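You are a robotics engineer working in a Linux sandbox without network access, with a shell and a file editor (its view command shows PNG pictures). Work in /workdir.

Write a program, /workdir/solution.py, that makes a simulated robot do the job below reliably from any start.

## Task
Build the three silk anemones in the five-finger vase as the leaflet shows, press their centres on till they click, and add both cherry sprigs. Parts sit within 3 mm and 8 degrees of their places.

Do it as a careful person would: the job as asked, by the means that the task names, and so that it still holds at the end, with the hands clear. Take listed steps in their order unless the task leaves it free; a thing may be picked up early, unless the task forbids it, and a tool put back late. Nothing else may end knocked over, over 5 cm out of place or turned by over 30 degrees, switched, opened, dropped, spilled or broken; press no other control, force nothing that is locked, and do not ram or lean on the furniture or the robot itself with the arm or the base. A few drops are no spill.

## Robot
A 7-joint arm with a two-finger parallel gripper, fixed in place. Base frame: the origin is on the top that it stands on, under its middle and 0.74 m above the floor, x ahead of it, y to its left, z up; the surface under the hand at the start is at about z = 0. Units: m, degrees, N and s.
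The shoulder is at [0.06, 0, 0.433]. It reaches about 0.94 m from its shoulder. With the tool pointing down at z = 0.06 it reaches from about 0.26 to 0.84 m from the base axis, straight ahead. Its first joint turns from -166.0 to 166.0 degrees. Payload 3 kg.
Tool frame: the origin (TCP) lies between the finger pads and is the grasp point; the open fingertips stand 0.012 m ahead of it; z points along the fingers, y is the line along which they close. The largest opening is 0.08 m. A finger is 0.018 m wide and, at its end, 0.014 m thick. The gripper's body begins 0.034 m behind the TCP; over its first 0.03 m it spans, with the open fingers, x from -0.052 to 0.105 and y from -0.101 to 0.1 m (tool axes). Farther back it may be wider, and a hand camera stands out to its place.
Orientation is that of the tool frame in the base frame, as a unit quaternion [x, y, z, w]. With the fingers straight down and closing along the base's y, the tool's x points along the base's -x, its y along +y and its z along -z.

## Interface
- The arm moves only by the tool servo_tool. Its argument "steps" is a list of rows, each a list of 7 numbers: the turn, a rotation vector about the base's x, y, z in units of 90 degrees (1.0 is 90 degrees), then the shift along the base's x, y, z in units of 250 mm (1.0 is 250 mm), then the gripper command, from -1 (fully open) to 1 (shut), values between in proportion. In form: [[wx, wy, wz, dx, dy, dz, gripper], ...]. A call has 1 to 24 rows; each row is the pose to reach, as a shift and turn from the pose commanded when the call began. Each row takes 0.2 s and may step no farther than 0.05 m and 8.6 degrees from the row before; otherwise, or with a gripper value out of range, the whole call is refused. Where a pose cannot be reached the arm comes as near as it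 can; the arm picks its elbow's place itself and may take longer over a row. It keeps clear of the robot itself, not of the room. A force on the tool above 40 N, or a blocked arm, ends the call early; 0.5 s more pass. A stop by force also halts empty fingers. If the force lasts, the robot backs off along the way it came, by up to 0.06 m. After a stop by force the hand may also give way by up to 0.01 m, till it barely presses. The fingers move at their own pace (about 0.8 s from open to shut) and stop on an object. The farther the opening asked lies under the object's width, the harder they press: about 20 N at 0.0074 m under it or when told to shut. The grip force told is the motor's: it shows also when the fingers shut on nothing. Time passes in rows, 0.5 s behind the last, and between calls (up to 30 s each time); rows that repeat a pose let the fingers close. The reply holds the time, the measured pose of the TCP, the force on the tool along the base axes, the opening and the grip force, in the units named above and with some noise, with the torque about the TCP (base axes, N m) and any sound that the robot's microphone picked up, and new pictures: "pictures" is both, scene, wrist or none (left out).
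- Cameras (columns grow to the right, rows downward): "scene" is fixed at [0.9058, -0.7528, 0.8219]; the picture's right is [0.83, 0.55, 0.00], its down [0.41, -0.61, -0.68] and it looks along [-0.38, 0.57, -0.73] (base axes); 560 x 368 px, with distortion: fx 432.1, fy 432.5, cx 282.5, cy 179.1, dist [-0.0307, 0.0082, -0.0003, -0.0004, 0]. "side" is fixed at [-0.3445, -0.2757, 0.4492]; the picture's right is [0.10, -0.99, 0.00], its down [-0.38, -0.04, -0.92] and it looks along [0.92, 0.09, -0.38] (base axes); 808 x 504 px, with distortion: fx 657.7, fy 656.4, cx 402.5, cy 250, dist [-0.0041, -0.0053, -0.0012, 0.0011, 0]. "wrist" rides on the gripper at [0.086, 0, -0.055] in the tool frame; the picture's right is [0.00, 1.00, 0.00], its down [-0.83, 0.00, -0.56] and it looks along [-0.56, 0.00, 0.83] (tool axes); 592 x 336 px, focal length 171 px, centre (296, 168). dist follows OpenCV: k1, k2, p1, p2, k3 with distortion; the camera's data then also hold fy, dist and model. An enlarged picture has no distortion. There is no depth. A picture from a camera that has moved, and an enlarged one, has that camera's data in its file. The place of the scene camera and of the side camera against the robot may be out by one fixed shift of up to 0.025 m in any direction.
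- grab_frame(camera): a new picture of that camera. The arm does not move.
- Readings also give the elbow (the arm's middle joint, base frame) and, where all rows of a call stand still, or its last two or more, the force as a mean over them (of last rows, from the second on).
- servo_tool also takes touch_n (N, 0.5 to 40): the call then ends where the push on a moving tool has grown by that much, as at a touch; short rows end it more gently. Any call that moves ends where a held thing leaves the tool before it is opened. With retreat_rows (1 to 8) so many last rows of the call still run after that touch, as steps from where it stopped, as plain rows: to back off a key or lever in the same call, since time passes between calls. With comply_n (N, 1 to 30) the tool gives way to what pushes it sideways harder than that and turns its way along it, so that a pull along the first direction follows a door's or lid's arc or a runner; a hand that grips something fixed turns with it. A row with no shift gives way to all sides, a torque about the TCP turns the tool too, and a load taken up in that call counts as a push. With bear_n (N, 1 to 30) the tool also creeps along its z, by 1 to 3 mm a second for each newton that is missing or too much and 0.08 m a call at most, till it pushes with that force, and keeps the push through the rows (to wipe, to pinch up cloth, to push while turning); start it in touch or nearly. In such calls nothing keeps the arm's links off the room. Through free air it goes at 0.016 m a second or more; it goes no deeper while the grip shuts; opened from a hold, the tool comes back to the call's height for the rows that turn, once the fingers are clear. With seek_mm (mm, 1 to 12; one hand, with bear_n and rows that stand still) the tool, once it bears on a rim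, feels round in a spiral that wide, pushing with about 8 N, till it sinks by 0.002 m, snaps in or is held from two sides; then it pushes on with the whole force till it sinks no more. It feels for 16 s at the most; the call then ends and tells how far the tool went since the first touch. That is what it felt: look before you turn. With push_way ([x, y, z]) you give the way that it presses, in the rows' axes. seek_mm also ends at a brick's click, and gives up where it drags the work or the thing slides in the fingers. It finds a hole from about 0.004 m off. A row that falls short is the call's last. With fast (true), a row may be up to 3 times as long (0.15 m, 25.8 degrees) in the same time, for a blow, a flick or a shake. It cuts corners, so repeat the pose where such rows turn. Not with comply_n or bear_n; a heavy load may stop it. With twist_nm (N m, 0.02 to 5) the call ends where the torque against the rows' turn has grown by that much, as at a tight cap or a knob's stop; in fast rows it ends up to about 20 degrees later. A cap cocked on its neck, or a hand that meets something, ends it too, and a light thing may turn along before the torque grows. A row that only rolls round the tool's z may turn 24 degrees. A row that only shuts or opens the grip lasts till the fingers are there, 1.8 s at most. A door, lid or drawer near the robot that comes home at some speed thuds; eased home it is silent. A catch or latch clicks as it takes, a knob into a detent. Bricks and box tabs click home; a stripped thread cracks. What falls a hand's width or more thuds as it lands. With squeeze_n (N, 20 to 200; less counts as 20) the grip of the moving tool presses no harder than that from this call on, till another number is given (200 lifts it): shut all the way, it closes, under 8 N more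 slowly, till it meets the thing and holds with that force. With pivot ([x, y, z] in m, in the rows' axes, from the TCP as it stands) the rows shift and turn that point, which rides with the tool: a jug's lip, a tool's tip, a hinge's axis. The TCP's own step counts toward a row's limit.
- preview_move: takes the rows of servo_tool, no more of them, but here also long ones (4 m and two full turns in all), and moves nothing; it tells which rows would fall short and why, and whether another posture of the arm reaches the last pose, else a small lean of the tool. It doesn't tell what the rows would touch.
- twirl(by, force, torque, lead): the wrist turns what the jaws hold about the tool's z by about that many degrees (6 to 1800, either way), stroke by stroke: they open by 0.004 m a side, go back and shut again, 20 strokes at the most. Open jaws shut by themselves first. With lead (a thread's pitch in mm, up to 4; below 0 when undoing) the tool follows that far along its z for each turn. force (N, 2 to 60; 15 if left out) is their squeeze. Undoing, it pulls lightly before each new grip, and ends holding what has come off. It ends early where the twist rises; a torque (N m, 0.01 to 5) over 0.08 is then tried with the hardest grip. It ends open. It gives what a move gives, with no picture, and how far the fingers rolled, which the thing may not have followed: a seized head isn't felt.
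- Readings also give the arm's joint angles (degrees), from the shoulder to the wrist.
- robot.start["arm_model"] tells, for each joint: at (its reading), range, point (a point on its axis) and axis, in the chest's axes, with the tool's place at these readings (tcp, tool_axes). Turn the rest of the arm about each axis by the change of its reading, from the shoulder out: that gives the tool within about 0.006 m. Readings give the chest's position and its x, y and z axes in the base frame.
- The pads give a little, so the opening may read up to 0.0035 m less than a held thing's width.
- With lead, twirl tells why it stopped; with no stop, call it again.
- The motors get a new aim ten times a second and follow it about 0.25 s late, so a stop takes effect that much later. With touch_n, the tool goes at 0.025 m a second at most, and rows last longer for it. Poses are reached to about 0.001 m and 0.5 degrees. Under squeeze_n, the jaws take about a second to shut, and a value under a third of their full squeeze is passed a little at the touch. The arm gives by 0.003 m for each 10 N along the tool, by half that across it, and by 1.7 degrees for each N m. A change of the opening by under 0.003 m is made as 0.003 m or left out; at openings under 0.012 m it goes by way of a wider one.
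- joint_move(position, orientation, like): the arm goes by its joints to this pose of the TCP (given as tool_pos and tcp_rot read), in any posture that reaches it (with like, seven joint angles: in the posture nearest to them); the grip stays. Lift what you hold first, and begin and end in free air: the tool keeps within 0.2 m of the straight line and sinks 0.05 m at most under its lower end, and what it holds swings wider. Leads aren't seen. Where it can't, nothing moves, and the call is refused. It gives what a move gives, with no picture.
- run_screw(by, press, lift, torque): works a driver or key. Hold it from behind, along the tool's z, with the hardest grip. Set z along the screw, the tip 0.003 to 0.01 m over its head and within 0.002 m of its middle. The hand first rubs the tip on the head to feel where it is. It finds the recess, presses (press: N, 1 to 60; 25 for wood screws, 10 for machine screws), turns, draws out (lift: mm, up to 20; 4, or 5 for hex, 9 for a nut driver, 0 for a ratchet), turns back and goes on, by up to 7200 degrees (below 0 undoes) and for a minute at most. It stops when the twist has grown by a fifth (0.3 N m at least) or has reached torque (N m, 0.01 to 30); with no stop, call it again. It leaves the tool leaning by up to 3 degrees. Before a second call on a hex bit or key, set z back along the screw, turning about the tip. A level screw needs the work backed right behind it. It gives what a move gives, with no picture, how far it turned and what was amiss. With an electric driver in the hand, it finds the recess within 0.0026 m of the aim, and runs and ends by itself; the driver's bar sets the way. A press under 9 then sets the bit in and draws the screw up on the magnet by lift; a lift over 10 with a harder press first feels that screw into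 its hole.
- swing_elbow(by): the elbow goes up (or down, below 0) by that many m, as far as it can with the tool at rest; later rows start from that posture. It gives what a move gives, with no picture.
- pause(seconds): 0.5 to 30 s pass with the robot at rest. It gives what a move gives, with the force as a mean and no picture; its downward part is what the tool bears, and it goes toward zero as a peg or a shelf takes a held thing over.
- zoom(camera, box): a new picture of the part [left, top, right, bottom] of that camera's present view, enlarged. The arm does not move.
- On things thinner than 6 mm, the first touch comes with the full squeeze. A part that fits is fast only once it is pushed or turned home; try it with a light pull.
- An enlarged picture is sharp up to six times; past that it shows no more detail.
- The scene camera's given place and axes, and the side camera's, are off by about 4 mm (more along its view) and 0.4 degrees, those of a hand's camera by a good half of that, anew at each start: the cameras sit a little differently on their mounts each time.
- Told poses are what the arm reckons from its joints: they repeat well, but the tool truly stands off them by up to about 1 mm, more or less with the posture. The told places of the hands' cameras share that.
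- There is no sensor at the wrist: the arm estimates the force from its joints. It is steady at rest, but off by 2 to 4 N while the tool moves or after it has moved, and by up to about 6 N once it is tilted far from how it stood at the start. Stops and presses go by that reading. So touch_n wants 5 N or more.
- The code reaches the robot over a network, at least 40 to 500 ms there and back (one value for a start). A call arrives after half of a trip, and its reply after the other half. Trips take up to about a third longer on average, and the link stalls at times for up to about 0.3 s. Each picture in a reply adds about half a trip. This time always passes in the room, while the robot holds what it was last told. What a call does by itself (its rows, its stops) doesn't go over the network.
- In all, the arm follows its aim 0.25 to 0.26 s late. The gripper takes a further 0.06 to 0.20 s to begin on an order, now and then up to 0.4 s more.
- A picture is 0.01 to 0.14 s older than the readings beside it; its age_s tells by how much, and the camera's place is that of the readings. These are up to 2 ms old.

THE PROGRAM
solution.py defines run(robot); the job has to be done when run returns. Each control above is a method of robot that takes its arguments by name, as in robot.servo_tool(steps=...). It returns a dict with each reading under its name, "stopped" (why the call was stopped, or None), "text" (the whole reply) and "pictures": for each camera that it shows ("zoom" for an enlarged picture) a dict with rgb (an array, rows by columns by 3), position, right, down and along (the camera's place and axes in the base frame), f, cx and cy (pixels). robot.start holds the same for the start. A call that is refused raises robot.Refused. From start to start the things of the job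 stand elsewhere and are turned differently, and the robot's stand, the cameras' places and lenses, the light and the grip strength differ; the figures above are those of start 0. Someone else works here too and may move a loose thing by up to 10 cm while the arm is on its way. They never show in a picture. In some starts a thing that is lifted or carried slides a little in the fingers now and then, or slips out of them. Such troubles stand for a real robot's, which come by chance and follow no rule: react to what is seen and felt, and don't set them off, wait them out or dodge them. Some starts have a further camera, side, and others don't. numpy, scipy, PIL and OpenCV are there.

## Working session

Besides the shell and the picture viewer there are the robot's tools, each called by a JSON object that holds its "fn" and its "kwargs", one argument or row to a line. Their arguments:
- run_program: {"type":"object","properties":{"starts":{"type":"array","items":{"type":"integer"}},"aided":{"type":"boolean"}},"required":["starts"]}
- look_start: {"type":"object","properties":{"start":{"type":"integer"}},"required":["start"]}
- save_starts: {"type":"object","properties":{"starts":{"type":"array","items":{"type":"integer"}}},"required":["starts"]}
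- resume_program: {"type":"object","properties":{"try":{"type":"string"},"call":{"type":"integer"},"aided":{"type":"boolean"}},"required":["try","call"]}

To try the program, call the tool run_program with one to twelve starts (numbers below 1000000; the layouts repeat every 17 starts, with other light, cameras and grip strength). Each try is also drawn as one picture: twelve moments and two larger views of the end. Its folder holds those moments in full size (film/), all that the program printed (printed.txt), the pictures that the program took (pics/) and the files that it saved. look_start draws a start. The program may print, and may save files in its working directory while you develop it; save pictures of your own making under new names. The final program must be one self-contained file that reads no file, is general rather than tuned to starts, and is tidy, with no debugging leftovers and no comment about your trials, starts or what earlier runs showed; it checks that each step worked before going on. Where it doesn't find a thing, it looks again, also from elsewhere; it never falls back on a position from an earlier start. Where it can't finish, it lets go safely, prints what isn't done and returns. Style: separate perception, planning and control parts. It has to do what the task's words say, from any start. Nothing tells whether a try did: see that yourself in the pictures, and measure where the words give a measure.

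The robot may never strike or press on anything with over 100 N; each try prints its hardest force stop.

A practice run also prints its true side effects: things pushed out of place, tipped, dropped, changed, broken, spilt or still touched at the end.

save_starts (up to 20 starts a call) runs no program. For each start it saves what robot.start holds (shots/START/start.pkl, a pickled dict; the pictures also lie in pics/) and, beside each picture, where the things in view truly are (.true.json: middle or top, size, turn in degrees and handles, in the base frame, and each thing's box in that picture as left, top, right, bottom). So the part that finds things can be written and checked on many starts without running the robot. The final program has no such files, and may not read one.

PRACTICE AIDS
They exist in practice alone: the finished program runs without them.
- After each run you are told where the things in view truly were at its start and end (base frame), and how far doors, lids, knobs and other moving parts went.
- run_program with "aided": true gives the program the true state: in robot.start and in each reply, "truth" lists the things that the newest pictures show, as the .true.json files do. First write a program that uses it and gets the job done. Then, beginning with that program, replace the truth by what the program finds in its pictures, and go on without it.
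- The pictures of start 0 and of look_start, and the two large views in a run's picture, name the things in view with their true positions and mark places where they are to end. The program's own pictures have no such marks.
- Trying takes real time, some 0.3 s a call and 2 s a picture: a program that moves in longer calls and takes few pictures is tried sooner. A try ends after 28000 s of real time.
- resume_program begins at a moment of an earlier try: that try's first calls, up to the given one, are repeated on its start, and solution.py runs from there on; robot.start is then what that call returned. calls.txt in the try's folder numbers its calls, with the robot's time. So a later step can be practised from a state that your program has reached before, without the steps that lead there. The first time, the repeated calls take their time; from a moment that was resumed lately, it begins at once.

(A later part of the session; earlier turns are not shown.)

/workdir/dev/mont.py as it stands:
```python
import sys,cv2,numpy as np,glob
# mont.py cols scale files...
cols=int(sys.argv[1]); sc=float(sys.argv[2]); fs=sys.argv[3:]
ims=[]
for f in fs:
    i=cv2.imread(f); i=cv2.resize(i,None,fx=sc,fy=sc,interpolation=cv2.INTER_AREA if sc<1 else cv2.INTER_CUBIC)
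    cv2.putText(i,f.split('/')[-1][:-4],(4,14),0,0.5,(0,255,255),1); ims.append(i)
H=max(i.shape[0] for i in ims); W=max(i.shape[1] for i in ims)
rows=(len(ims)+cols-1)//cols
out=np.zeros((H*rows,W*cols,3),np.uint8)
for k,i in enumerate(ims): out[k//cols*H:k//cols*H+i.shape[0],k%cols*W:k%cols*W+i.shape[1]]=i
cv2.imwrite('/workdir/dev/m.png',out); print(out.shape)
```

{"fn": "run_program", "kwargs": {
  "starts": [0,1,5,7,8,9,13],
  "aided": true
}}

```text
start 0: the program ran to its end; ended at 688 s after 513 calls; force stops 0; side effects: none; picture: runs/016_start0/film.png
truly, at the start (base frame, m): five-finger vase middle [0.414, -0.091, 0.04], turned 113.0 degrees; short flower stem middle [0.116, -0.239, 0.065], turned -5.0 degrees; calyx middle [0.28, -0.115, 0.005], turned -140.0 degrees; large petal ring middle [0.663, -0.184, 0.009], turned -86.0 degrees; small petal ring middle [0.807, -0.299, 0.008], turned -158.0 degrees; long flower stem middle [0.247, -0.25, 0.083], turned -5.0 degrees; calyx middle [0.473, -0.255, 0.005], turned -57.0 degrees; large petal ring middle [0.787, -0.162, 0.009], turned 142.0 degrees; small petal ring middle [0.585, -0.229, 0.008], turned 93.0 degrees; short flower stem middle [0.16, -0.243, 0.065], turned -5.0 degrees; calyx middle [0.35, -0.257, 0.005], turned 139.0 degrees; large petal ring middle [0.692, -0.359, 0.009], turned 139.0 degrees; small petal ring middle [0.496, -0.336, 0.008], turned 37.0 degrees; cherry blossom sprig middle [0.291, -0.254, 0.063], turned -5.0 degrees; cherry blossom sprig middle [0.203, -0.247, 0.063], turned -5.0 degrees; flower centre middle [0.53, -0.238, 0.01], turned 74.0 degrees
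truly, at the end (base frame, m): five-finger vase middle [0.414, -0.091, 0.04], turned 113.0 degrees; short flower stem middle [0.378, -0.005, 0.106], turned 52.0 degrees; calyx middle [0.454, -0.187, 0.142], turned -119.0 degrees; large petal ring middle [0.456, -0.191, 0.155], turned -106.0 degrees; small petal ring middle [0.456, -0.191, 0.158], turned -166.0 degrees; long flower stem middle [0.414, -0.091, 0.126], turned 18.0 degrees; calyx middle [0.374, 0.006, 0.142], turned -53.0 degrees; large petal ring middle [0.414, -0.091, 0.196], turned 132.0 degrees; small petal ring middle [0.414, -0.091, 0.199], turned 83.0 degrees; short flower stem middle [0.45, -0.176, 0.106], turned -6.0 degrees; calyx middle [0.414, -0.091, 0.182], turned 90.0 degrees; large petal ring middle [0.372, 0.009, 0.155], turned 151.0 degrees; small petal ring middle [0.372, 0.01, 0.158], turned 87.0 degrees; cherry blossom sprig middle [0.432, -0.133, 0.105], turned -125.0 degrees; cherry blossom sprig middle [0.396, -0.048, 0.105], turned 22.0 degrees; flower centre middle [0.371, 0.011, 0.165], turned 93.0 degrees

start 1: the program ran to its end; ended at 519 s after 373 calls; force stops 0; side effects: none; picture: runs/016_start1/film.png
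truly, at the start (base frame, m): five-finger vase middle [0.527, -0.178, 0.04], turned 122.0 degrees; short flower stem middle [0.84, -0.119, 0.065], turned 180.0 degrees; calyx middle [0.826, -0.023, 0.005], turned 94.0 degrees; large petal ring middle [0.206, -0.119, 0.009], turned 138.0 degrees; small petal ring middle [0.374, 0.047, 0.008], turned 127.0 degrees; long flower stem middle [0.708, -0.119, 0.083], turned 180.0 degrees; calyx middle [0.82, -0.178, 0.005], turned 41.0 degrees; large petal ring middle [0.197, 0.006, 0.009], turned -102.0 degrees; small petal ring middle [0.552, 0.063, 0.008], turned -147.0 degrees; short flower stem middle [0.796, -0.119, 0.065], turned 180.0 degrees; calyx middle [0.562, -0.024, 0.005], turned -31.0 degrees; large petal ring middle [0.327, -0.071, 0.009], turned -178.0 degrees; small petal ring middle [0.291, 0.007, 0.008], turned -23.0 degrees; cherry blossom sprig middle [0.664, -0.119, 0.063], turned 180.0 degrees; cherry blossom sprig middle [0.752, -0.119, 0.063], turned 180.0 degrees; flower centre middle [0.783, 0.046, 0.01], turned -27.0 degrees
truly, at the end (base frame, m): five-finger vase middle [0.527, -0.178, 0.04], turned 122.0 degrees; short flower stem middle [0.478, -0.1, 0.106], turned -164.0 degrees; calyx middle [0.473, -0.09, 0.142], turned 104.0 degrees; large petal ring middle [0.585, -0.27, 0.156], turned -128.0 degrees; small petal ring middle [0.59, -0.335, 0.008], turned -111.0 degrees; long flower stem middle [0.527, -0.178, 0.126], turned 131.0 degrees; calyx middle [0.896, -0.176, 0.005], turned 38.0 degrees; large petal ring middle [0.197, 0.006, 0.009], turned -102.0 degrees; small petal ring middle [0.552, 0.063, 0.008], turned -147.0 degrees; short flower stem middle [0.576, -0.257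, 0.106], turned 120.0 degrees; calyx middle [0.582, -0.267, 0.142], turned -60.0 degrees; large petal ring middle [0.47, -0.087, 0.156], turned 130.0 degrees; small petal ring middle [0.47, -0.087, 0.158], turned -114.0 degrees; cherry blossom sprig middle [0.551, -0.217, 0.106], turned -162.0 degrees; cherry blossom sprig middle [0.503, -0.139, 0.106], turned -72.0 degrees; flower centre middle [0.469, -0.085, 0.165], turned -35.0 degrees

start 5: the program ran to its end; ended at 681 s after 510 calls; force stops 0; side effects: none; picture: runs/016_start5/film.png
truly, at the start (base frame, m): five-finger vase middle [0.572, 0.391, 0.04], turned -49.0 degrees; short flower stem middle [0.181, 0.083, 0.065], turned 30.0 degrees; calyx middle [0.318, 0.044, 0.005], turned 102.0 degrees; large petal ring middle [0.689, 0.421, 0.009], turned -98.0 degrees; small petal ring middle [0.686, 0.248, 0.008], turned -158.0 degrees; long flower stem middle [0.296, 0.148, 0.083], turned 30.0 degrees; calyx middle [0.44, 0.047, 0.005], turned -94.0 degrees; large petal ring middle [0.579, 0.541, 0.009], turned -59.0 degrees; small petal ring middle [0.338, 0.278, 0.008], turned 43.0 degrees; short flower stem middle [0.22, 0.104, 0.065], turned 30.0 degrees; calyx middle [0.299, 0.334, 0.005], turned -136.0 degrees; large petal ring middle [0.61, 0.2, 0.009], turned 40.0 degrees; small petal ring middle [0.782, 0.344, 0.008], turned 53.0 degrees; cherry blossom sprig middle [0.334, 0.169, 0.063], turned 30.0 degrees; cherry blossom sprig middle [0.258, 0.126, 0.063], turned 30.0 degrees; flower centre middle [0.327, -0.09, 0.01], turned -104.0 degrees
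truly, at the end (base frame, m): five-finger vase middle [0.491, 0.434, 0.04], turned -54.0 degrees; short flower stem middle [0.436, 0.509, 0.106], turned 36.0 degrees; calyx middle [0.491, 0.434, 0.182], turned 142.0 degrees; large petal ring middle [0.555, 0.346, 0.155], turned -129.0 degrees; small petal ring middle [0.555, 0.346, 0.158], turned -117.0 degrees; long flower stem middle [0.491, 0.434, 0.126], turned 46.0 degrees; calyx middle [0.43, 0.518, 0.142], turned -35.0 degrees; large petal ring middle [0.49, 0.434, 0.196], turned 47.0 degrees; small petal ring middle [0.491, 0.434, 0.199], turned 44.0 degrees; short flower stem middle [0.546, 0.359, 0.106], turned 66.0 degrees; calyx middle [0.552, 0.35, 0.142], turned -166.0 degrees; large petal ring middle [0.427, 0.521, 0.155], turned 88.0 degrees; small petal ring middle [0.426, 0.522, 0.158], turned 130.0 degrees; cherry blossom sprig middle [0.519, 0.397, 0.105], turned -115.0 degrees; cherry blossom sprig middle [0.464, 0.471, 0.105], turned 91.0 degrees; flower centre middle [0.491, 0.434, 0.206], turned -44.0 degrees

start 7: the program ran to its end; ended at 483 s after 356 calls; force stops 0; side effects: none; picture: runs/016_start7/film.png
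truly, at the start (base frame, m): five-finger vase middle [0.379, -0.204, 0.04], turned 11.0 degrees; short flower stem middle [0.028, -0.207, 0.065], turned 5.0 degrees; calyx middle [0.217, -0.377, 0.005], turned 62.0 degrees; large petal ring middle [0.55, -0.301, 0.009], turned 158.0 degrees; small petal ring middle [0.43, -0.317, 0.008], turned -92.0 degrees; long flower stem middle [0.159, -0.195, 0.083], turned 5.0 degrees; calyx middle [0.532, -0.215, 0.005], turned 90.0 degrees; large petal ring middle [0.819, -0.333, 0.009], turned 98.0 degrees; small petal ring middle [0.709, -0.339, 0.008], turned -122.0 degrees; short flower stem middle [0.071, -0.203, 0.065], turned 5.0 degrees; calyx middle [0.228, -0.303, 0.005], turned -101.0 degrees; large petal ring middle [0.456, -0.09, 0.009], turned -132.0 degrees; small petal ring middle [0.673, -0.132, 0.008], turned 64.0 degrees; cherry blossom sprig middle [0.203, -0.191, 0.063], turned 5.0 degrees; cherry blossom sprig middle [0.115, -0.199, 0.063], turned 5.0 degrees; flower centre middle [0.234, -0.064, 0.01], turned 138.0 degrees
truly, at the end (base frame, m): five-finger vase middle [0.378, -0.205, 0.04], turned 11.0 degrees; short flower stem middle [0.2, -0.239, 0.005], turned 114.0 degrees; calyx middle [0.378, -0.205, 0.182], turned 114.0 degrees; large petal ring middle [0.55, -0.301, 0.009], turned 158.0 degrees; small petal ring middle [0.43, -0.317, 0.008], turned -92.0 degrees; long flower stem middle [0.378, -0.205, 0.126], turned 26.0 degrees; calyx middle [0.532, -0.215, 0.005], turned 90.0 degrees; large petal ring middle [0.378, -0.204, 0.196], turned -62.0 degrees; small petal ring middle [0.378, -0.205, 0.199], turned -123.0 degrees; short flower stem middle [0.071, -0.203, 0.065], turned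 5.0 degrees; calyx middle [0.228, -0.303, 0.005], turned -101.0 degrees; large petal ring middle [0.456, -0.09, 0.009], turned -132.0 degrees; small petal ring middle [0.673, -0.132, 0.008], turned 64.0 degrees; cherry blossom sprig middle [0.332, -0.213, 0.105], turned -74.0 degrees; cherry blossom sprig middle [0.423, -0.196, 0.105], turned 97.0 degrees; flower centre middle [0.234, -0.064, 0.01], turned 138.0 degrees

start 8: the program ran to its end; ended at 52 s after 24 calls; force stops 0; side effects: none; picture: runs/016_start8/film.png
truly, at the start (base frame, m): five-finger vase middle [0.46, -0.08, 0.04], turned 13.0 degrees; short flower stem middle [0.186, 0.076, 0.065], turned -10.0 degrees; calyx middle [0.308, -0.212, 0.005], turned -22.0 degrees; large petal ring middle [0.696, -0.239, 0.009], turned -39.0 degrees; small petal ring middle [0.648, -0.141, 0.008], turned -94.0 degrees; long flower stem middle [0.316, 0.053, 0.083], turned -10.0 degrees; calyx middle [0.102, -0.146, 0.005], turned -22.0 degrees; large petal ring middle [0.644, -0.022, 0.009], turned 116.0 degrees; small petal ring middle [0.59, -0.227, 0.008], turned -52.0 degrees; short flower stem middle [0.23, 0.068, 0.065], turned -10.0 degrees; calyx middle [0.185, -0.189, 0.005], turned 167.0 degrees; large petal ring middle [0.456, -0.24, 0.009], turned 122.0 degrees; small petal ring middle [0.794, -0.255, 0.008], turned -44.0 degrees; cherry blossom sprig middle [0.359, 0.045, 0.063], turned -10.0 degrees; cherry blossom sprig middle [0.273, 0.061, 0.063], turned -10.0 degrees; flower centre middle [0.375, -0.174, 0.01], turned -166.0 degrees
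truly, at the end (base frame, m): five-finger vase middle [0.46, -0.08, 0.04], turned 13.0 degrees; short flower stem middle [0.186, 0.076, 0.065], turned -10.0 degrees; calyx middle [0.308, -0.212, 0.005], turned -22.0 degrees; large petal ring middle [0.696, -0.239, 0.009], turned -39.0 degrees; small petal ring middle [0.648, -0.141, 0.008], turned -94.0 degrees; long flower stem middle [0.316, 0.053, 0.083], turned -10.0 degrees; calyx middle [0.102, -0.146, 0.005], turned -22.0 degrees; large petal ring middle [0.644, -0.022, 0.009], turned 116.0 degrees; small petal ring middle [0.59, -0.227, 0.008], turned -52.0 degrees; short flower stem middle [0.23, 0.068, 0.065], turned -10.0 degrees; calyx middle [0.185, -0.189, 0.005], turned 167.0 degrees; large petal ring middle [0.456, -0.24, 0.009], turned 122.0 degrees; small petal ring middle [0.794, -0.255, 0.008], turned -44.0 degrees; cherry blossom sprig middle [0.359, 0.045, 0.063], turned -10.0 degrees; cherry blossom sprig middle [0.273, 0.061, 0.063], turned -10.0 degrees; flower centre middle [0.375, -0.174, 0.01], turned -166.0 degrees
EXC ")
<run_path>.Trouble: the calyx is out of the hand's reach

start 9: the program ran to its end; ended at 580 s after 468 calls; force stops 0; side effects: none; picture: runs/016_start9/film.png
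truly, at the start (base frame, m): five-finger vase middle [0.439, -0.241, 0.04], turned -9.0 degrees; short flower stem middle [0.092, -0.161, 0.065], turned -1.0 degrees; calyx middle [0.285, -0.36, 0.005], turned 35.0 degrees; large petal ring middle [0.672, -0.285, 0.009], turned 131.0 degrees; small petal ring middle [0.796, -0.104, 0.008], turned 151.0 degrees; long flower stem middle [0.224, -0.163, 0.083], turned -1.0 degrees; calyx middle [0.284, -0.303, 0.005], turned 5.0 degrees; large petal ring middle [0.79, -0.262, 0.009], turned -111.0 degrees; small petal ring middle [0.576, -0.402, 0.008], turned -72.0 degrees; short flower stem middle [0.136, -0.161, 0.065], turned -1.0 degrees; calyx middle [0.339, -0.116, 0.005], turned 26.0 degrees; large petal ring middle [0.393, -0.367, 0.009], turned -87.0 degrees; small petal ring middle [0.423, -0.075, 0.008], turned -43.0 degrees; cherry blossom sprig middle [0.268, -0.164, 0.063], turned -1.0 degrees; cherry blossom sprig middle [0.18, -0.162, 0.063], turned -1.0 degrees; flower centre middle [0.233, -0.03, 0.01], turned -40.0 degrees
truly, at the end (base frame, m): five-finger vase middle [0.439, -0.241, 0.04], turned -9.0 degrees; short flower stem middle [0.53, -0.256, 0.106], turned 60.0 degrees; calyx middle [0.336, -0.224, 0.142], turned 93.0 degrees; large petal ring middle [0.545, -0.258, 0.156], turned 132.0 degrees; small petal ring middle [0.545, -0.258, 0.158], turned 149.0 degrees; long flower stem middle [0.439, -0.241, 0.126], turned -2.0 degrees; calyx middle [0.541, -0.257, 0.142], turned 27.0 degrees; large petal ring middle [0.439, -0.242, 0.196], turned -150.0 degrees; small petal ring middle [0.439, -0.241, 0.199], turned -64.0 degrees; short flower stem middle [0.347, -0.226, 0.106],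 turned -4.0 degrees; calyx middle [0.438, -0.242, 0.182], turned -3.0 degrees; large petal ring middle [0.332, -0.224, 0.155], turned -39.0 degrees; small petal ring middle [0.331, -0.224, 0.158], turned -63.0 degrees; cherry blossom sprig middle [0.484, -0.248, 0.105], turned -65.0 degrees; cherry blossom sprig middle [0.393, -0.233, 0.105], turned 111.0 degrees; flower centre middle [0.439, -0.241, 0.206], turned -80.0 degrees

start 13: the program ran to its end; ended at 72 s after 40 calls; force stops 0; side effects: fl centre1 is still touched; picture: runs/016_start13/film.png
truly, at the start (base frame, m): five-finger vase middle [0.36, -0.176, 0.04], turned 97.0 degrees; short flower stem middle [0.042, -0.283, 0.065], turned 14.0 degrees; calyx middle [0.361, -0.374, 0.005], turned -121.0 degrees; large petal ring middle [0.667, -0.127, 0.009], turned 27.0 degrees; small petal ring middle [0.502, -0.379, 0.008], turned 118.0 degrees; long flower stem middle [0.17, -0.252, 0.083], turned 14.0 degrees; calyx middle [0.174, -0.364, 0.005], turned 1.0 degrees; large petal ring middle [0.663, -0.351, 0.009], turned 67.0 degrees; small petal ring middle [0.863, -0.17, 0.008], turned -2.0 degrees; short flower stem middle [0.084, -0.273, 0.065], turned 14.0 degrees; calyx middle [0.11, -0.426, 0.005], turned -16.0 degrees; large petal ring middle [0.554, -0.275, 0.009], turned 66.0 degrees; small petal ring middle [0.77, -0.321, 0.008], turned -69.0 degrees; cherry blossom sprig middle [0.213, -0.241, 0.063], turned 14.0 degrees; cherry blossom sprig middle [0.127, -0.262, 0.063], turned 14.0 degrees; flower centre middle [0.192, -0.076, 0.01], turned 106.0 degrees
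truly, at the end (base frame, m): five-finger vase middle [0.36, -0.176, 0.04], turned 97.0 degrees; short flower stem middle [0.042, -0.283, 0.065], turned 14.0 degrees; calyx middle [0.361, -0.374, 0.005], turned -121.0 degrees; large petal ring middle [0.667, -0.127, 0.009], turned 27.0 degrees; small petal ring middle [0.502, -0.379, 0.008], turned 118.0 degrees; long flower stem middle [0.17, -0.252, 0.083], turned 14.0 degrees; calyx middle [0.174, -0.364, 0.005], turned 1.0 degrees; large petal ring middle [0.663, -0.351, 0.009], turned 67.0 degrees; small petal ring middle [0.863, -0.17, 0.008], turned -2.0 degrees; short flower stem middle [0.084, -0.273, 0.065], turned 14.0 degrees; calyx middle [0.11, -0.426, 0.005], turned -16.0 degrees; large petal ring middle [0.554, -0.275, 0.009], turned 66.0 degrees; small petal ring middle [0.77, -0.321, 0.008], turned -69.0 degrees; cherry blossom sprig middle [0.213, -0.241, 0.063], turned 14.0 degrees; cherry blossom sprig middle [0.127, -0.262, 0.063], turned 14.0 degrees; flower centre middle [0.207, -0.076, 0.052], turned 106.0 degrees
EXC lf.part}")
<run_path>.Trouble: no free place for the centre
```

```bash
cd /workdir; python3 dev/rep.py 16 | cut -c1-260
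```

```text
016_start0 
  [77] 0 short stem: DEPTH short stem 0 0.5 28.3
  [88] 0 short stem: DEPTH short stem 0 0.9 28.3
  [362] 0 centre: ~ stopped in row 6: the held thing left the tool; the commanded pose is now the measured one F [0.5 0.2 0. ]
  [362] 0 centre: !! check_hold Missing the centre isn't where it was
  [415] 4 centre: INHAND [ 4.71 -2.04  2.22] 23.8 0.61
  [484] 1 sprig: SEAT sprig -4.77 0.2 0.68
  [512] 3 sprig: SEAT sprig -1.46 0.1 0.25
  [513] 3 sprig: END set()
  low: pin<m_entry[59]0.41 pin<m_entry[65]0.45 pin<m_entry[71]0.54 pin<m_entry[77]0.37 part<m[97]0.54 pin<m_entry[99]0.42 on_pin<place[108]0.47 on_pin<press[109]0.51 on_pin<place[115]0.54 part<m[125]0.46 part<place[130]0.25
016_start1 
  [150] 2 calyx: !! pick Missing the calyx isn't where it was
  [154] 2 calyx: !! take Trouble the calyx is out of the hand's reach
  [154] 2 calyx: !! take Trouble the calyx is out of the hand's reach
  [154] 2 calyx: !! take Trouble the calyx is out of the hand's reach
  [154] 2 calyx: GAVE UP 2 calyx
  [223] 0 small ring red: SEAT red small ring 4.29 1.0 0.15
  [265] 0 centre: DEPTH centre 0 -2.0 3.8
  [266] 0 centre: INHAND [-2.37  7.49  5.92] 27.1 0.46
  [274] 0 centre: INHAND [0.17 4.75 4.67] 22.8 0.4
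  [276] 0 centre: ~ heard: thud F [ 0.  -1.1 -0.7]
  [277] 0 centre: SEAT centre -6.64 1.0 0.01
  [283] 0 centre: PRESS 20 -5.6
  [284] 0 centre: PRESS 25 -5.6
  [286] 0 centre: SEAT pressed -3.88
  [313] 4 centre: posture off [ 64.   1. -77. 158. -43.  15.  68.] [-79.  -0.  79.  -0.  -0.   0.   0.]
  [344] 1 sprig: DEPTH sprig 1 21.1 28.3
  [368] 3 sprig: DEPTH sprig 3 24.8 28.3
  [373] 3 sprig: END {2}
  low: part<m[42]0.05 pin<m_entry[60]0.54 on_pin<place[62]0.15 pin<m_entry[72]0.33 pin<m_entry[75]0.52 on_pin<place[77]0.01 on_pin<press[78]0.06 part<place[92]0.50 part<m[94]0.54
016_start13 <run_path>.Trouble: no free place for the centre
  [40] : !! set_down Trouble no free place for the centre
  [40] : Traceback (most recent call last):
016_start5 
  [58] 2 long stem: !! insert VaseMoved the vase isn't where it was
  [270] 2 large ring white: !! insert VaseMoved the vase isn't where it was
  [485] 1 sprig: SEAT sprig -4.41 0.6 0.82
  [509] 3 sprig: SEAT sprig -0.76 0.9 0.0
  [510] 3 sprig: END set()
  low: mouth<m_entry[19]0.05 part<m[37]0.50 mouth<m_entry[39]0.33 pin<m_entry[75]0.24 pin<m_entry[114]0.54 part<m[131]0.00 part<place[137]0.00
016_start7 
  [80] 0 short stem: ~ heard: thud F [-0.8  1.1 -0.8]
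  [82] 0 short stem: SEAT short stem -0.07 0.1 0.01
  [90] 4 short stem: !! pick Missing the short stem isn't where it was
  [112] 4 short stem: !! take Trouble no short stem is to be seen
  [124] 4 short stem: !! take Trouble no short stem is to be seen
  [136] 4 short stem: !! take Trouble no short stem is to be seen
  [136] 4 short stem: GAVE UP 4 short stem
  [152] 0 calyx: !! insert VaseMoved the vase isn't where it was
  [169] 0 calyx: !! insert VaseMoved the vase isn't where it was
  [188] 0 calyx: !! insert VaseMoved the vase isn't where it was
  [205] 0 calyx: !! insert VaseMoved the vase isn't where it was
  [219] 0 calyx: GAVE UP 0 calyx
  [327] 1 sprig: DEPTH sprig 1 16.0 28.3
  [331] 1 sprig: SEAT sprig 0.88 0.3 0.0
  [355] 3 sprig: SEAT sprig -1.79 0.2 0.0
  [356] 3 sprig: END {0, 4}
  low: part<m[19]0.52 mouth<m_entry[23]0.34 part<place[25]0.01 part<m[27]0.42 pin<m_entry[52]0.01 pin<m_entry[60]0.01 pin<m_entry[69]0.01 pin<m_entry[77]0.01 part<m[107]0.45 part<m[108]0.23 part<place[113]0.00 part<m[114]0.00 part<m[115]0.00 part<place[119]0.0
016_start8 <run_path>.Trouble: the calyx is out of the hand's reach
  [24] : Traceback (most recent call last):
016_start9 
  [405] 2 centre: SEAT pressed -1.33
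  [434] 3 sprig: posture off [ -41.    1.    9.  145.   76.   13. -128.] [ 36.  -0. -36.  -0.   0.   0.   0.]
  [465] 3 sprig: END set()
  low: pin<m_entry[57]0.43 part<m[105]0.01 part<m[111]0.03
```

View /workdir/runs/016_start0/film.png

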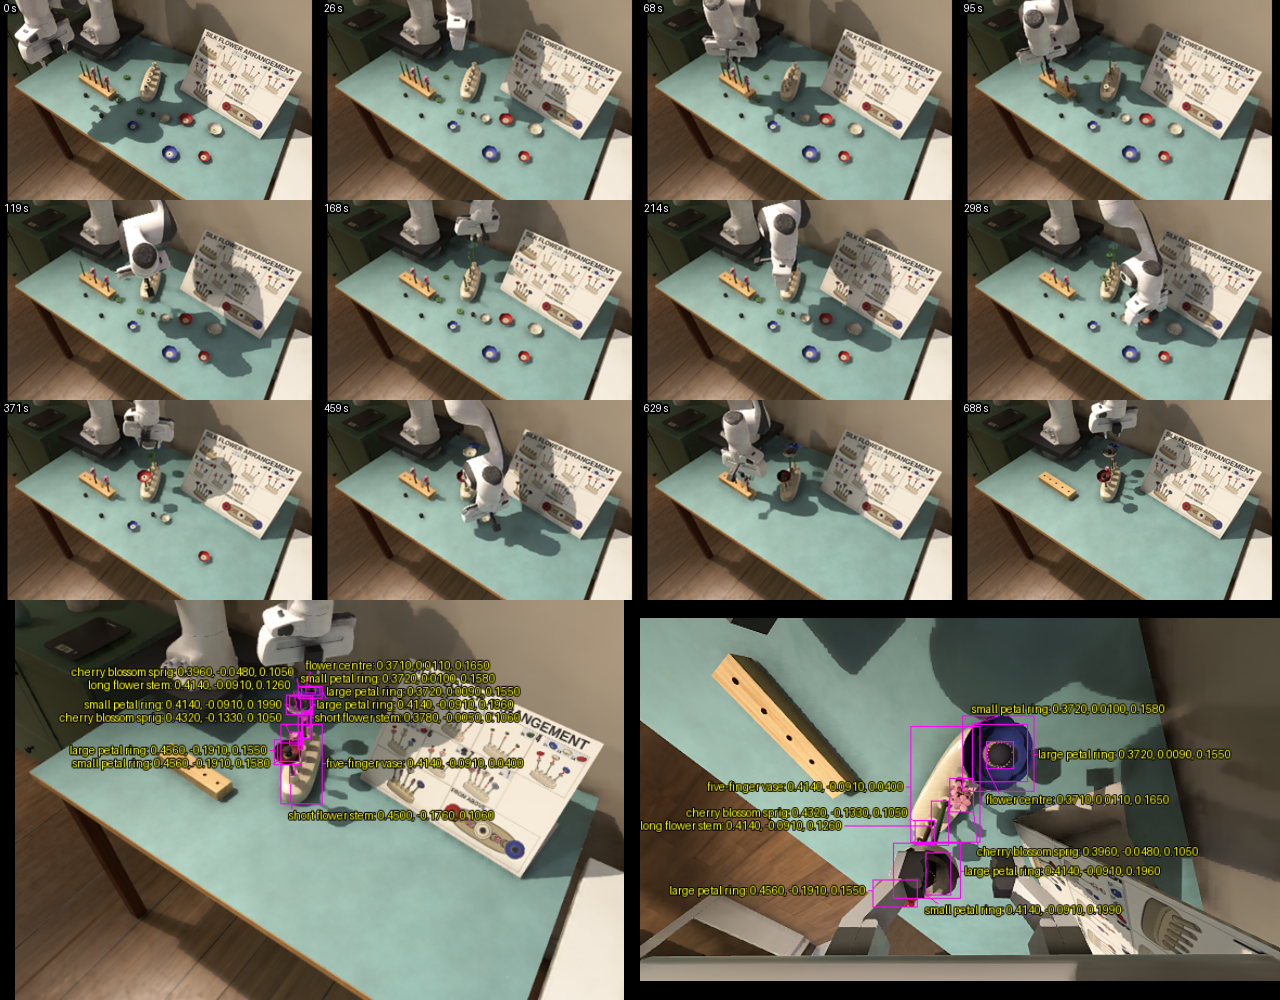

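```bash
cd /workdir && sed -n '/do_step 0 short/,/do_step 4 short/p' runs/016_start0/log.txt | cut -c1-200; echo; sed -n '/do_step 0 short/,/no short stem/p' runs/016_start7/log.txt | cut -c1-200; grep -h "calibrate\|fit_vase" runs/016_start{0,7}/log.txt
```

```text
[53] do_step 0 short stem None cpu 11
[53] pick short stem [ 157.85 -241.65    6.  ] pitch 20 cost 0.61 q [ -74.    2.    8.  168.  -25.   29. -192.]
[57]   fit fit_part<measure [18] sup 0.77 vis 1.00 [ 0.91 -0.56 -0.1 ] [0.65 0.89 0.  ]
[60]   fit fit_part<measure [19] sup 0.73 vis 1.00 [-0.28  0.25 -0.11] [ 0.14 -0.25  0.  ]
[65] pick -> w 4.8 held [ 36.68   0.39 101.71] [-0.34 -0.   -0.94]
[68]   fit fit_part<fit_held [20] sup 0.70 vis 0.55 [0.1  0.19 0.42] [-0.03  0.03  0.  ]
[68] measure_held -> w 4.8 held [44.86  0.72 99.36] [-0.44 -0.   -0.9 ] q [ -26.   22.   -2.  124.    7.   66. -196.]
[71]   fit fit_part<fit_held [21] sup 0.68 vis 0.56 [-0.93 -0.08  0.51] [0.4  0.55 0.  ]
[71] measure_held -> w 4.8 held [44.87 -0.05 99.44] [-0.45  0.   -0.89] q [ -33.   27.    2.  118.   11.   74. -180.]
[72]   fit fit_mouth<measure_entry [22] sup 0.79 vis 0.99 [-0.94  0.42  0.14] [0. 0. 0.]
[77]    ~ stopped in row 3: TOUCH F [0.2 0.3 0.7]
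[77] DEPTH short stem 0 0.5 28.3
[78]   fit fit_part<fit_held [23] sup 0.65 vis 0.56 [-0.64  0.23  0.34] [-0.08 -0.43  0.  ]
[78] INHAND [-1.4   0.66  0.34] 0.4 0.65
[82]   fit fit_part<fit_held [24] sup 0.81 vis 0.56 [ 0.16  0.29 -0.03] [-0.17 -0.91  0.  ]
[82] measure_held -> w 4.8 held [ 43.46   0.54 100.1 ] [-0.44  0.   -0.9 ] q [ -38.   21.    1.  129.   35.   62. -140.]
[83]   fit fit_mouth<measure_entry [25] sup 0.83 vis 1.00 [-0.61  0.36  0.13] [0. 0. 0.]
[88]    ~ stopped in row 3: TOUCH F [ 0.8 -0.8  2.1]
[88] DEPTH short stem 0 0.9 28.3
[89]   fit fit_part<fit_held [26] sup 0.78 vis 0.55 [ 0.07 -0.06 -0.41] [-0.23  0.15  0.  ]
[89] INHAND [-0.4  -0.52  0.25] 0.3 0.78
[93]   fit fit_part<fit_held [27] sup 0.73 vis 0.54 [-0.85 -0.66  0.19] [-0.11  0.13  0.  ]
[93] measure_held -> w 4.8 held [ 35.2   -0.04 103.52] [-0.36  0.   -0.93] q [ -33.   26.    5.  118.    3.   73. -192.]
[96]   fit fit_part<fit_held [28] sup 0.75 vis 0.54 [ 1.45  0.37 -0.35] [-0.1  -0.92  0.  ]
[96] measure_held -> w 4.8 held [ 34.98   0.52 103.72] [-0.34 -0.   -0.94] q [ -31.   24.    1.  122.   12.   68. -180.]
[97]   fit fit_mouth<measure_entry [29] sup 0.74 vis 0.99 [-1.07  0.35  0.11] [0. 0. 0.]
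[99] DEPTH short stem 0 26.4 28.3
[100]   fit fit_part<fit_held [30] sup 0.68 vis 0.56 [ 0.17 -0.15  0.14] [ 0.25 -0.15  0.  ]
[100] INHAND [ 0.24  0.62 -0.06] 0.3 0.68
[103]   fit fit_part<place [31] sup 0.81 vis 1.00 [-0.52 -0.38 -0.51] [ 0.63 -1.11  0.  ]
[103] SEAT short stem -0.5 1.3 0.81
[103] do_step 4 short stem None cpu 21

[52] do_step 0 short stem None cpu 13
[52] pick short stem [  29.62 -207.57    6.  ] pitch -40 cost 0.34 q [-126.    6.   16.  165.   23.   48.    8.]
[56]   fit fit_part<measure [18] sup 0.65 vis 1.00 [-0.08  0.28 -0.04] [-0.18 -0.09  0.  ]
[59]   fit fit_part<measure [19] sup 0.52 vis 1.00 [-0.2   0.32 -0.06] [ 0.14 -0.21  0.  ]
[64] pick -> w 4.6 held [-69.84   0.5   83.29] [ 0.64 -0.   -0.77]
[67]   fit fit_part<fit_held [20] sup 0.53 vis 0.30 [-0.69 -0.36 -0.36] [ 0.2  -0.07  0.  ]
[67] measure_held -> w 4.6 held [-79.28  -0.41  74.26] [ 0.72  0.   -0.69] q [-49.   5.   2. 150.  -0.  55. -20.]
[69]   fit fit_part<fit_held [21] sup 0.54 vis 0.38 [ 0.07 -0.06  0.08] [0.52 0.19 0.  ]
[69] measure_held -> w 4.6 held [-83.25  -0.95  70.45] [ 0.76  0.01 -0.65] q [-47.   7.   3. 148.  -9.  58. -20.]
[71]   fit fit_part<fit_held [22] sup 0.78 vis 0.45 [0.13 0.02 0.11] [ 0.26 -0.09  0.  ]
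[71] measure_held -> w 4.6 held [-83.24  -1.24  70.42] [ 0.76  0.01 -0.65] q [-46.   8.   3. 146. -10.  61. -20.]
[72]   fit fit_mouth<measure_entry [23] sup 0.34 vis 0.84 [-1.99  2.81  0.  ] [0. 0. 0.]
[78] DEPTH short stem 0 28.5 28.3
[79]   fit fit_part<fit_held [24] sup 0.71 vis 0.45 [-0.36 -0.02 -0.13] [0.02 0.15 0.  ]
[79] INHAND [ 0.17 -0.03 -0.37] 0.2 0.75
[80]    ~ heard: thud F [-0.8  1.1 -0.8]
[82]   fit fit_part<place [25] sup 0.01 vis 0.25 [-0.01  0.01 -0.07] [-0.05 -0.06  0.  ]
[82] SEAT short stem -0.07 0.1 0.01
[82] do_step 4 short stem None cpu 21
[82] pick short stem [  73.39 -203.09    6.  ] pitch -40 cost 1.06 q [-107.    3.    4.  169.   41.   45.    8.]
[86]   fit fit_part<measure [26] sup 0.68 vis 1.00 [-0.85 -0.53 -0.04] [-0.33  0.09  0.  ]
[89]   fit fit_part<measure [27] sup 0.42 vis 1.00 [-0.43 -0.17 -0.05] [-0.28  0.33  0.  ]
[90] !! pick Missing the short stem isn't where it was
[90] search [ 0.07 -0.2   0.  ]
[96] search -> sprig [ 117. -199.]; sprig [ 205. -190.]; blue large ring [458. -89.]; blue small ring [ 675. -130.]; centre [235. -64.]; centre [ 302. -306.]; red small ring [ 433. -316.]; calyx [ 534
[112] look_again -> sprig [ 117. -199.]; sprig [ 205. -190.]; blue large ring [458. -89.]; blue small ring [ 675. -130.]; centre [235. -64.]; red small ring [ 433. -316.]; centre [ 302. -306.]; calyx 
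[112] !! take Trouble no short stem is to be seen
[25]   fit fit_vase<calibrate [7, 8, 9, 10] sup 0.81 vis 4.26 [ 0.15 -0.98  0.  ] [0.   0.   0.02] [ 0.38 -0.17  2.17] [-0.25  0.09  0.03]
[25]   fit fit_vase<calibrate [7, 8, 9, 10] sup 0.85 vis 4.15 [-1.51  1.49  0.  ] [ 0.    0.   -0.11] [-0.47 -2.38  1.01] [-0.03 -0.03  0.01]
```

```bash
cd /workdir && python3 dev/mont.py 3 0.75 runs/016_start0/f0{21,23,26}.png runs/016_start7/f0{20,22,23,24,25,27}.png
```

```text
(756, 1332, 3)
```

View /workdir/dev/m.png

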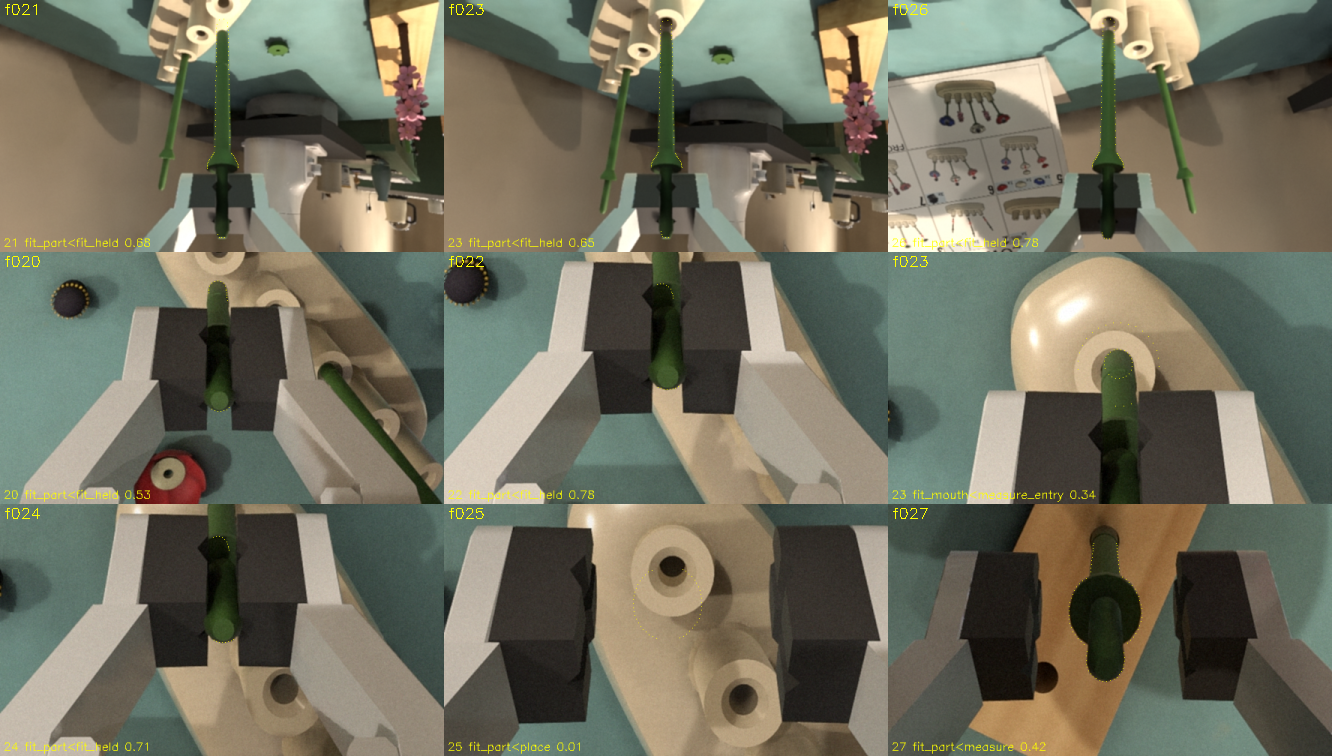

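```bash
cd /workdir && cat > dev/slides.py <<'EOF'
import glob,re,sys,numpy as np
def nums(t): return np.array([float(x) for x in re.findall(r'-?\d+\.?\d*(?:e-?\d+)?',t)])
for d in sorted(sum([glob.glob(f'/workdir/runs/{int(r):03d}_*') for r in sys.argv[1:]],[])):
    last=None; out=[]; n=0
    for l in open(d+'/log.txt'):
        m=re.match(r'\[(\d+)\] (.*)',l)
        if not m: continue
        t=m[2].strip()
        if t.startswith('do_step'): step=t[8:].split(' cpu')[0].replace(' None','')
        if t.startswith('pick -> w'): last=nums(t)[:7]; n+=1
        if t.startswith('measure_held -> w') and last is not None:
            v=nums(t)[:7]; ang=np.degrees(np.linalg.norm(v[4:]-last[4:]))
            if np.linalg.norm(v[1:4]-last[1:4])>1.8 or ang>4 or abs(v[0]-last[0])>0.5: out.append(f"  [{m[1]}] {step} w {last[0]}->{v[0]} d {(v[1:4]-last[1:4]).round(1)} ax {last[4:]}->{v[4:]}")
            last=v
        if 'left the tool' in t: out.append(f"  [{m[1]}] {step} LEFT")
    print(d.split('/')[-1],n); print('\n'.join(out))
EOF
python3 dev/slides.py 14 15 16; grep -h "fit_held" runs/016_start{0,1,5,7,9}/log.txt | wc -l; for s in 0 1 5 7 9; do sed -n '/do_step 1 sprig/,$p' runs/016_start$s/log.txt | grep -B1 "measure_held" | grep -o "\[[0-9]*\] sup" | tr '\n' ' '; echo; done
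```

```text
014_start3 4
  [68] 0 short stem w 4.2->4.2 d [ 6.5 -0.7 -0.3] ax [-0.  0. -1.]->[-0.08  0.   -1.  ]
015_start3 10
  [214] 4 large ring blue w 58.1->57.5 d [ 0.2 -1.2 -0.2] ax [ 0.  0. -1.]->[ 0.    0.01 -1.  ]
015_start4 14
  [210] 4 large ring blue w 56.9->56.9 d [-0.3  2.1 -0.6] ax [ 0.64  0.   -0.77]->[ 0.65 -0.03 -0.76]
  [225] 4 large ring blue LEFT
015_start5 6
  [189] 1 sprig w 17.7->17.7 d [ 4.3 -0.1 -1. ] ax [-0.18 -0.   -0.98]->[-0.22 -0.   -0.98]
015_start6 14

016_start0 17
  [68] 0 short stem w 4.8->4.8 d [ 8.2  0.3 -2.3] ax [-0.34 -0.   -0.94]->[-0.44 -0.   -0.9 ]
  [93] 0 short stem w 4.8->4.8 d [-8.3 -0.6  3.4] ax [-0.44  0.   -0.9 ]->[-0.36  0.   -0.93]
  [147] 0 calyx w 26.8->25.2 d [-0.8  0.3 -0.4] ax [ 0.17  0.   -0.99]->[ 0.15  0.01 -0.99]
  [362] 0 centre LEFT
  [474] 1 sprig w 17.2->17.2 d [ 9.6 -0.2 -0.4] ax [ 0.  0. -1.]->[-0.08 -0.   -1.  ]
  [501] 3 sprig w 17.8->17.8 d [-6.1 -1.4 -1.3] ax [ 0.18  0.   -0.98]->[ 0.23  0.01 -0.97]
016_start1 13
  [64] 0 short stem w 4.8->4.8 d [-0.8 -1.8  0.2] ax [-0.  0. -1.]->[-0.01 -0.   -1.  ]
  [116] 0 calyx w 26.8->26.8 d [-0.6 -1.7 -0.5] ax [-0. -0. -1.]->[ 0.    0.01 -1.  ]
  [334] 1 sprig w 17.6->17.6 d [ 3.8  0.2 -0.3] ax [ 0.  0. -1.]->[-0.03  0.01 -1.  ]
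  [363] 3 sprig w 17.6->17.6 d [-2.9 -0.7 -0.5] ax [ 0. -0. -1.]->[ 0.03  0.01 -1.  ]
016_start13 1

016_start5 18
  [98] 0 short stem w 4.8->4.8 d [ 2.8  0.7 -0.5] ax [ 0.5  -0.   -0.87]->[ 0.49 -0.   -0.87]
  [450] 2 centre w 15.2->15.2 d [-1.6  0.6  0.9] ax [-0.17  0.   -0.99]->[-0.17  0.   -0.99]
  [477] 1 sprig w 16.8->16.8 d [ 2.2 -0.5 -0.1] ax [-0.  0. -1.]->[-0.02  0.   -1.  ]
  [499] 3 sprig w 17.9->17.9 d [3.1 1.9 0.4] ax [ 0.34 -0.   -0.94]->[ 0.33 -0.01 -0.94]
  [501] 3 sprig w 17.9->17.9 d [ 2.4 -1.1  0.4] ax [ 0.33 -0.01 -0.94]->[ 0.31 -0.01 -0.95]
016_start7 8
  [67] 0 short stem w 4.6->4.6 d [-9.4 -0.9 -9. ] ax [ 0.64 -0.   -0.77]->[ 0.72  0.   -0.69]
  [69] 0 short stem w 4.6->4.6 d [-4.  -0.5 -3.8] ax [ 0.72  0.   -0.69]->[ 0.76  0.01 -0.65]
  [148] 0 calyx w 26.9->26.5 d [-1.3 -0.3 -1.5] ax [ 0.35  0.   -0.94]->[ 0.25  0.02 -0.97]
  [185] 0 calyx w 26.5->26.0 d [ 0.8 -0.5 -1.4] ax [ 0.25  0.02 -0.97]->[ 0.15  0.08 -0.99]
  [244] 2 large ring white w 59.8->59.6 d [-2.2 -0.9 -1.1] ax [ 0.5  -0.   -0.87]->[ 0.52  0.01 -0.86]
  [319] 1 sprig w 17.0->17.0 d [-5.  -0.2 -2.5] ax [ 0.34  0.   -0.94]->[ 0.39  0.01 -0.92]
  [347] 3 sprig w 17.9->17.9 d [-0.4 -1.  -1.4] ax [ 0.5   0.   -0.87]->[ 0.52  0.01 -0.86]
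016_start8 0

016_start9 17
  [454] 3 sprig w 17.7->17.7 d [2.8 0.5 0.2] ax [ 0.17 -0.   -0.99]->[ 0.15 -0.01 -0.99]
167
[119] sup [120] sup [126] sup [127] sup 
[88] sup [89] sup [95] sup 
[127] sup [133] sup [134] sup 
[109] sup [110] sup [116] sup 
[107] sup [113] sup 
```

```bash
cd /workdir && python3 dev/mont.py 3 0.75 runs/016_start0/f{119,126}.png runs/016_start1/f088.png runs/016_start5/f{133,134}.png runs/016_start7/f{109,116}.png runs/016_start9/f{107,113}.png
```

```text
(756, 1332, 3)
```

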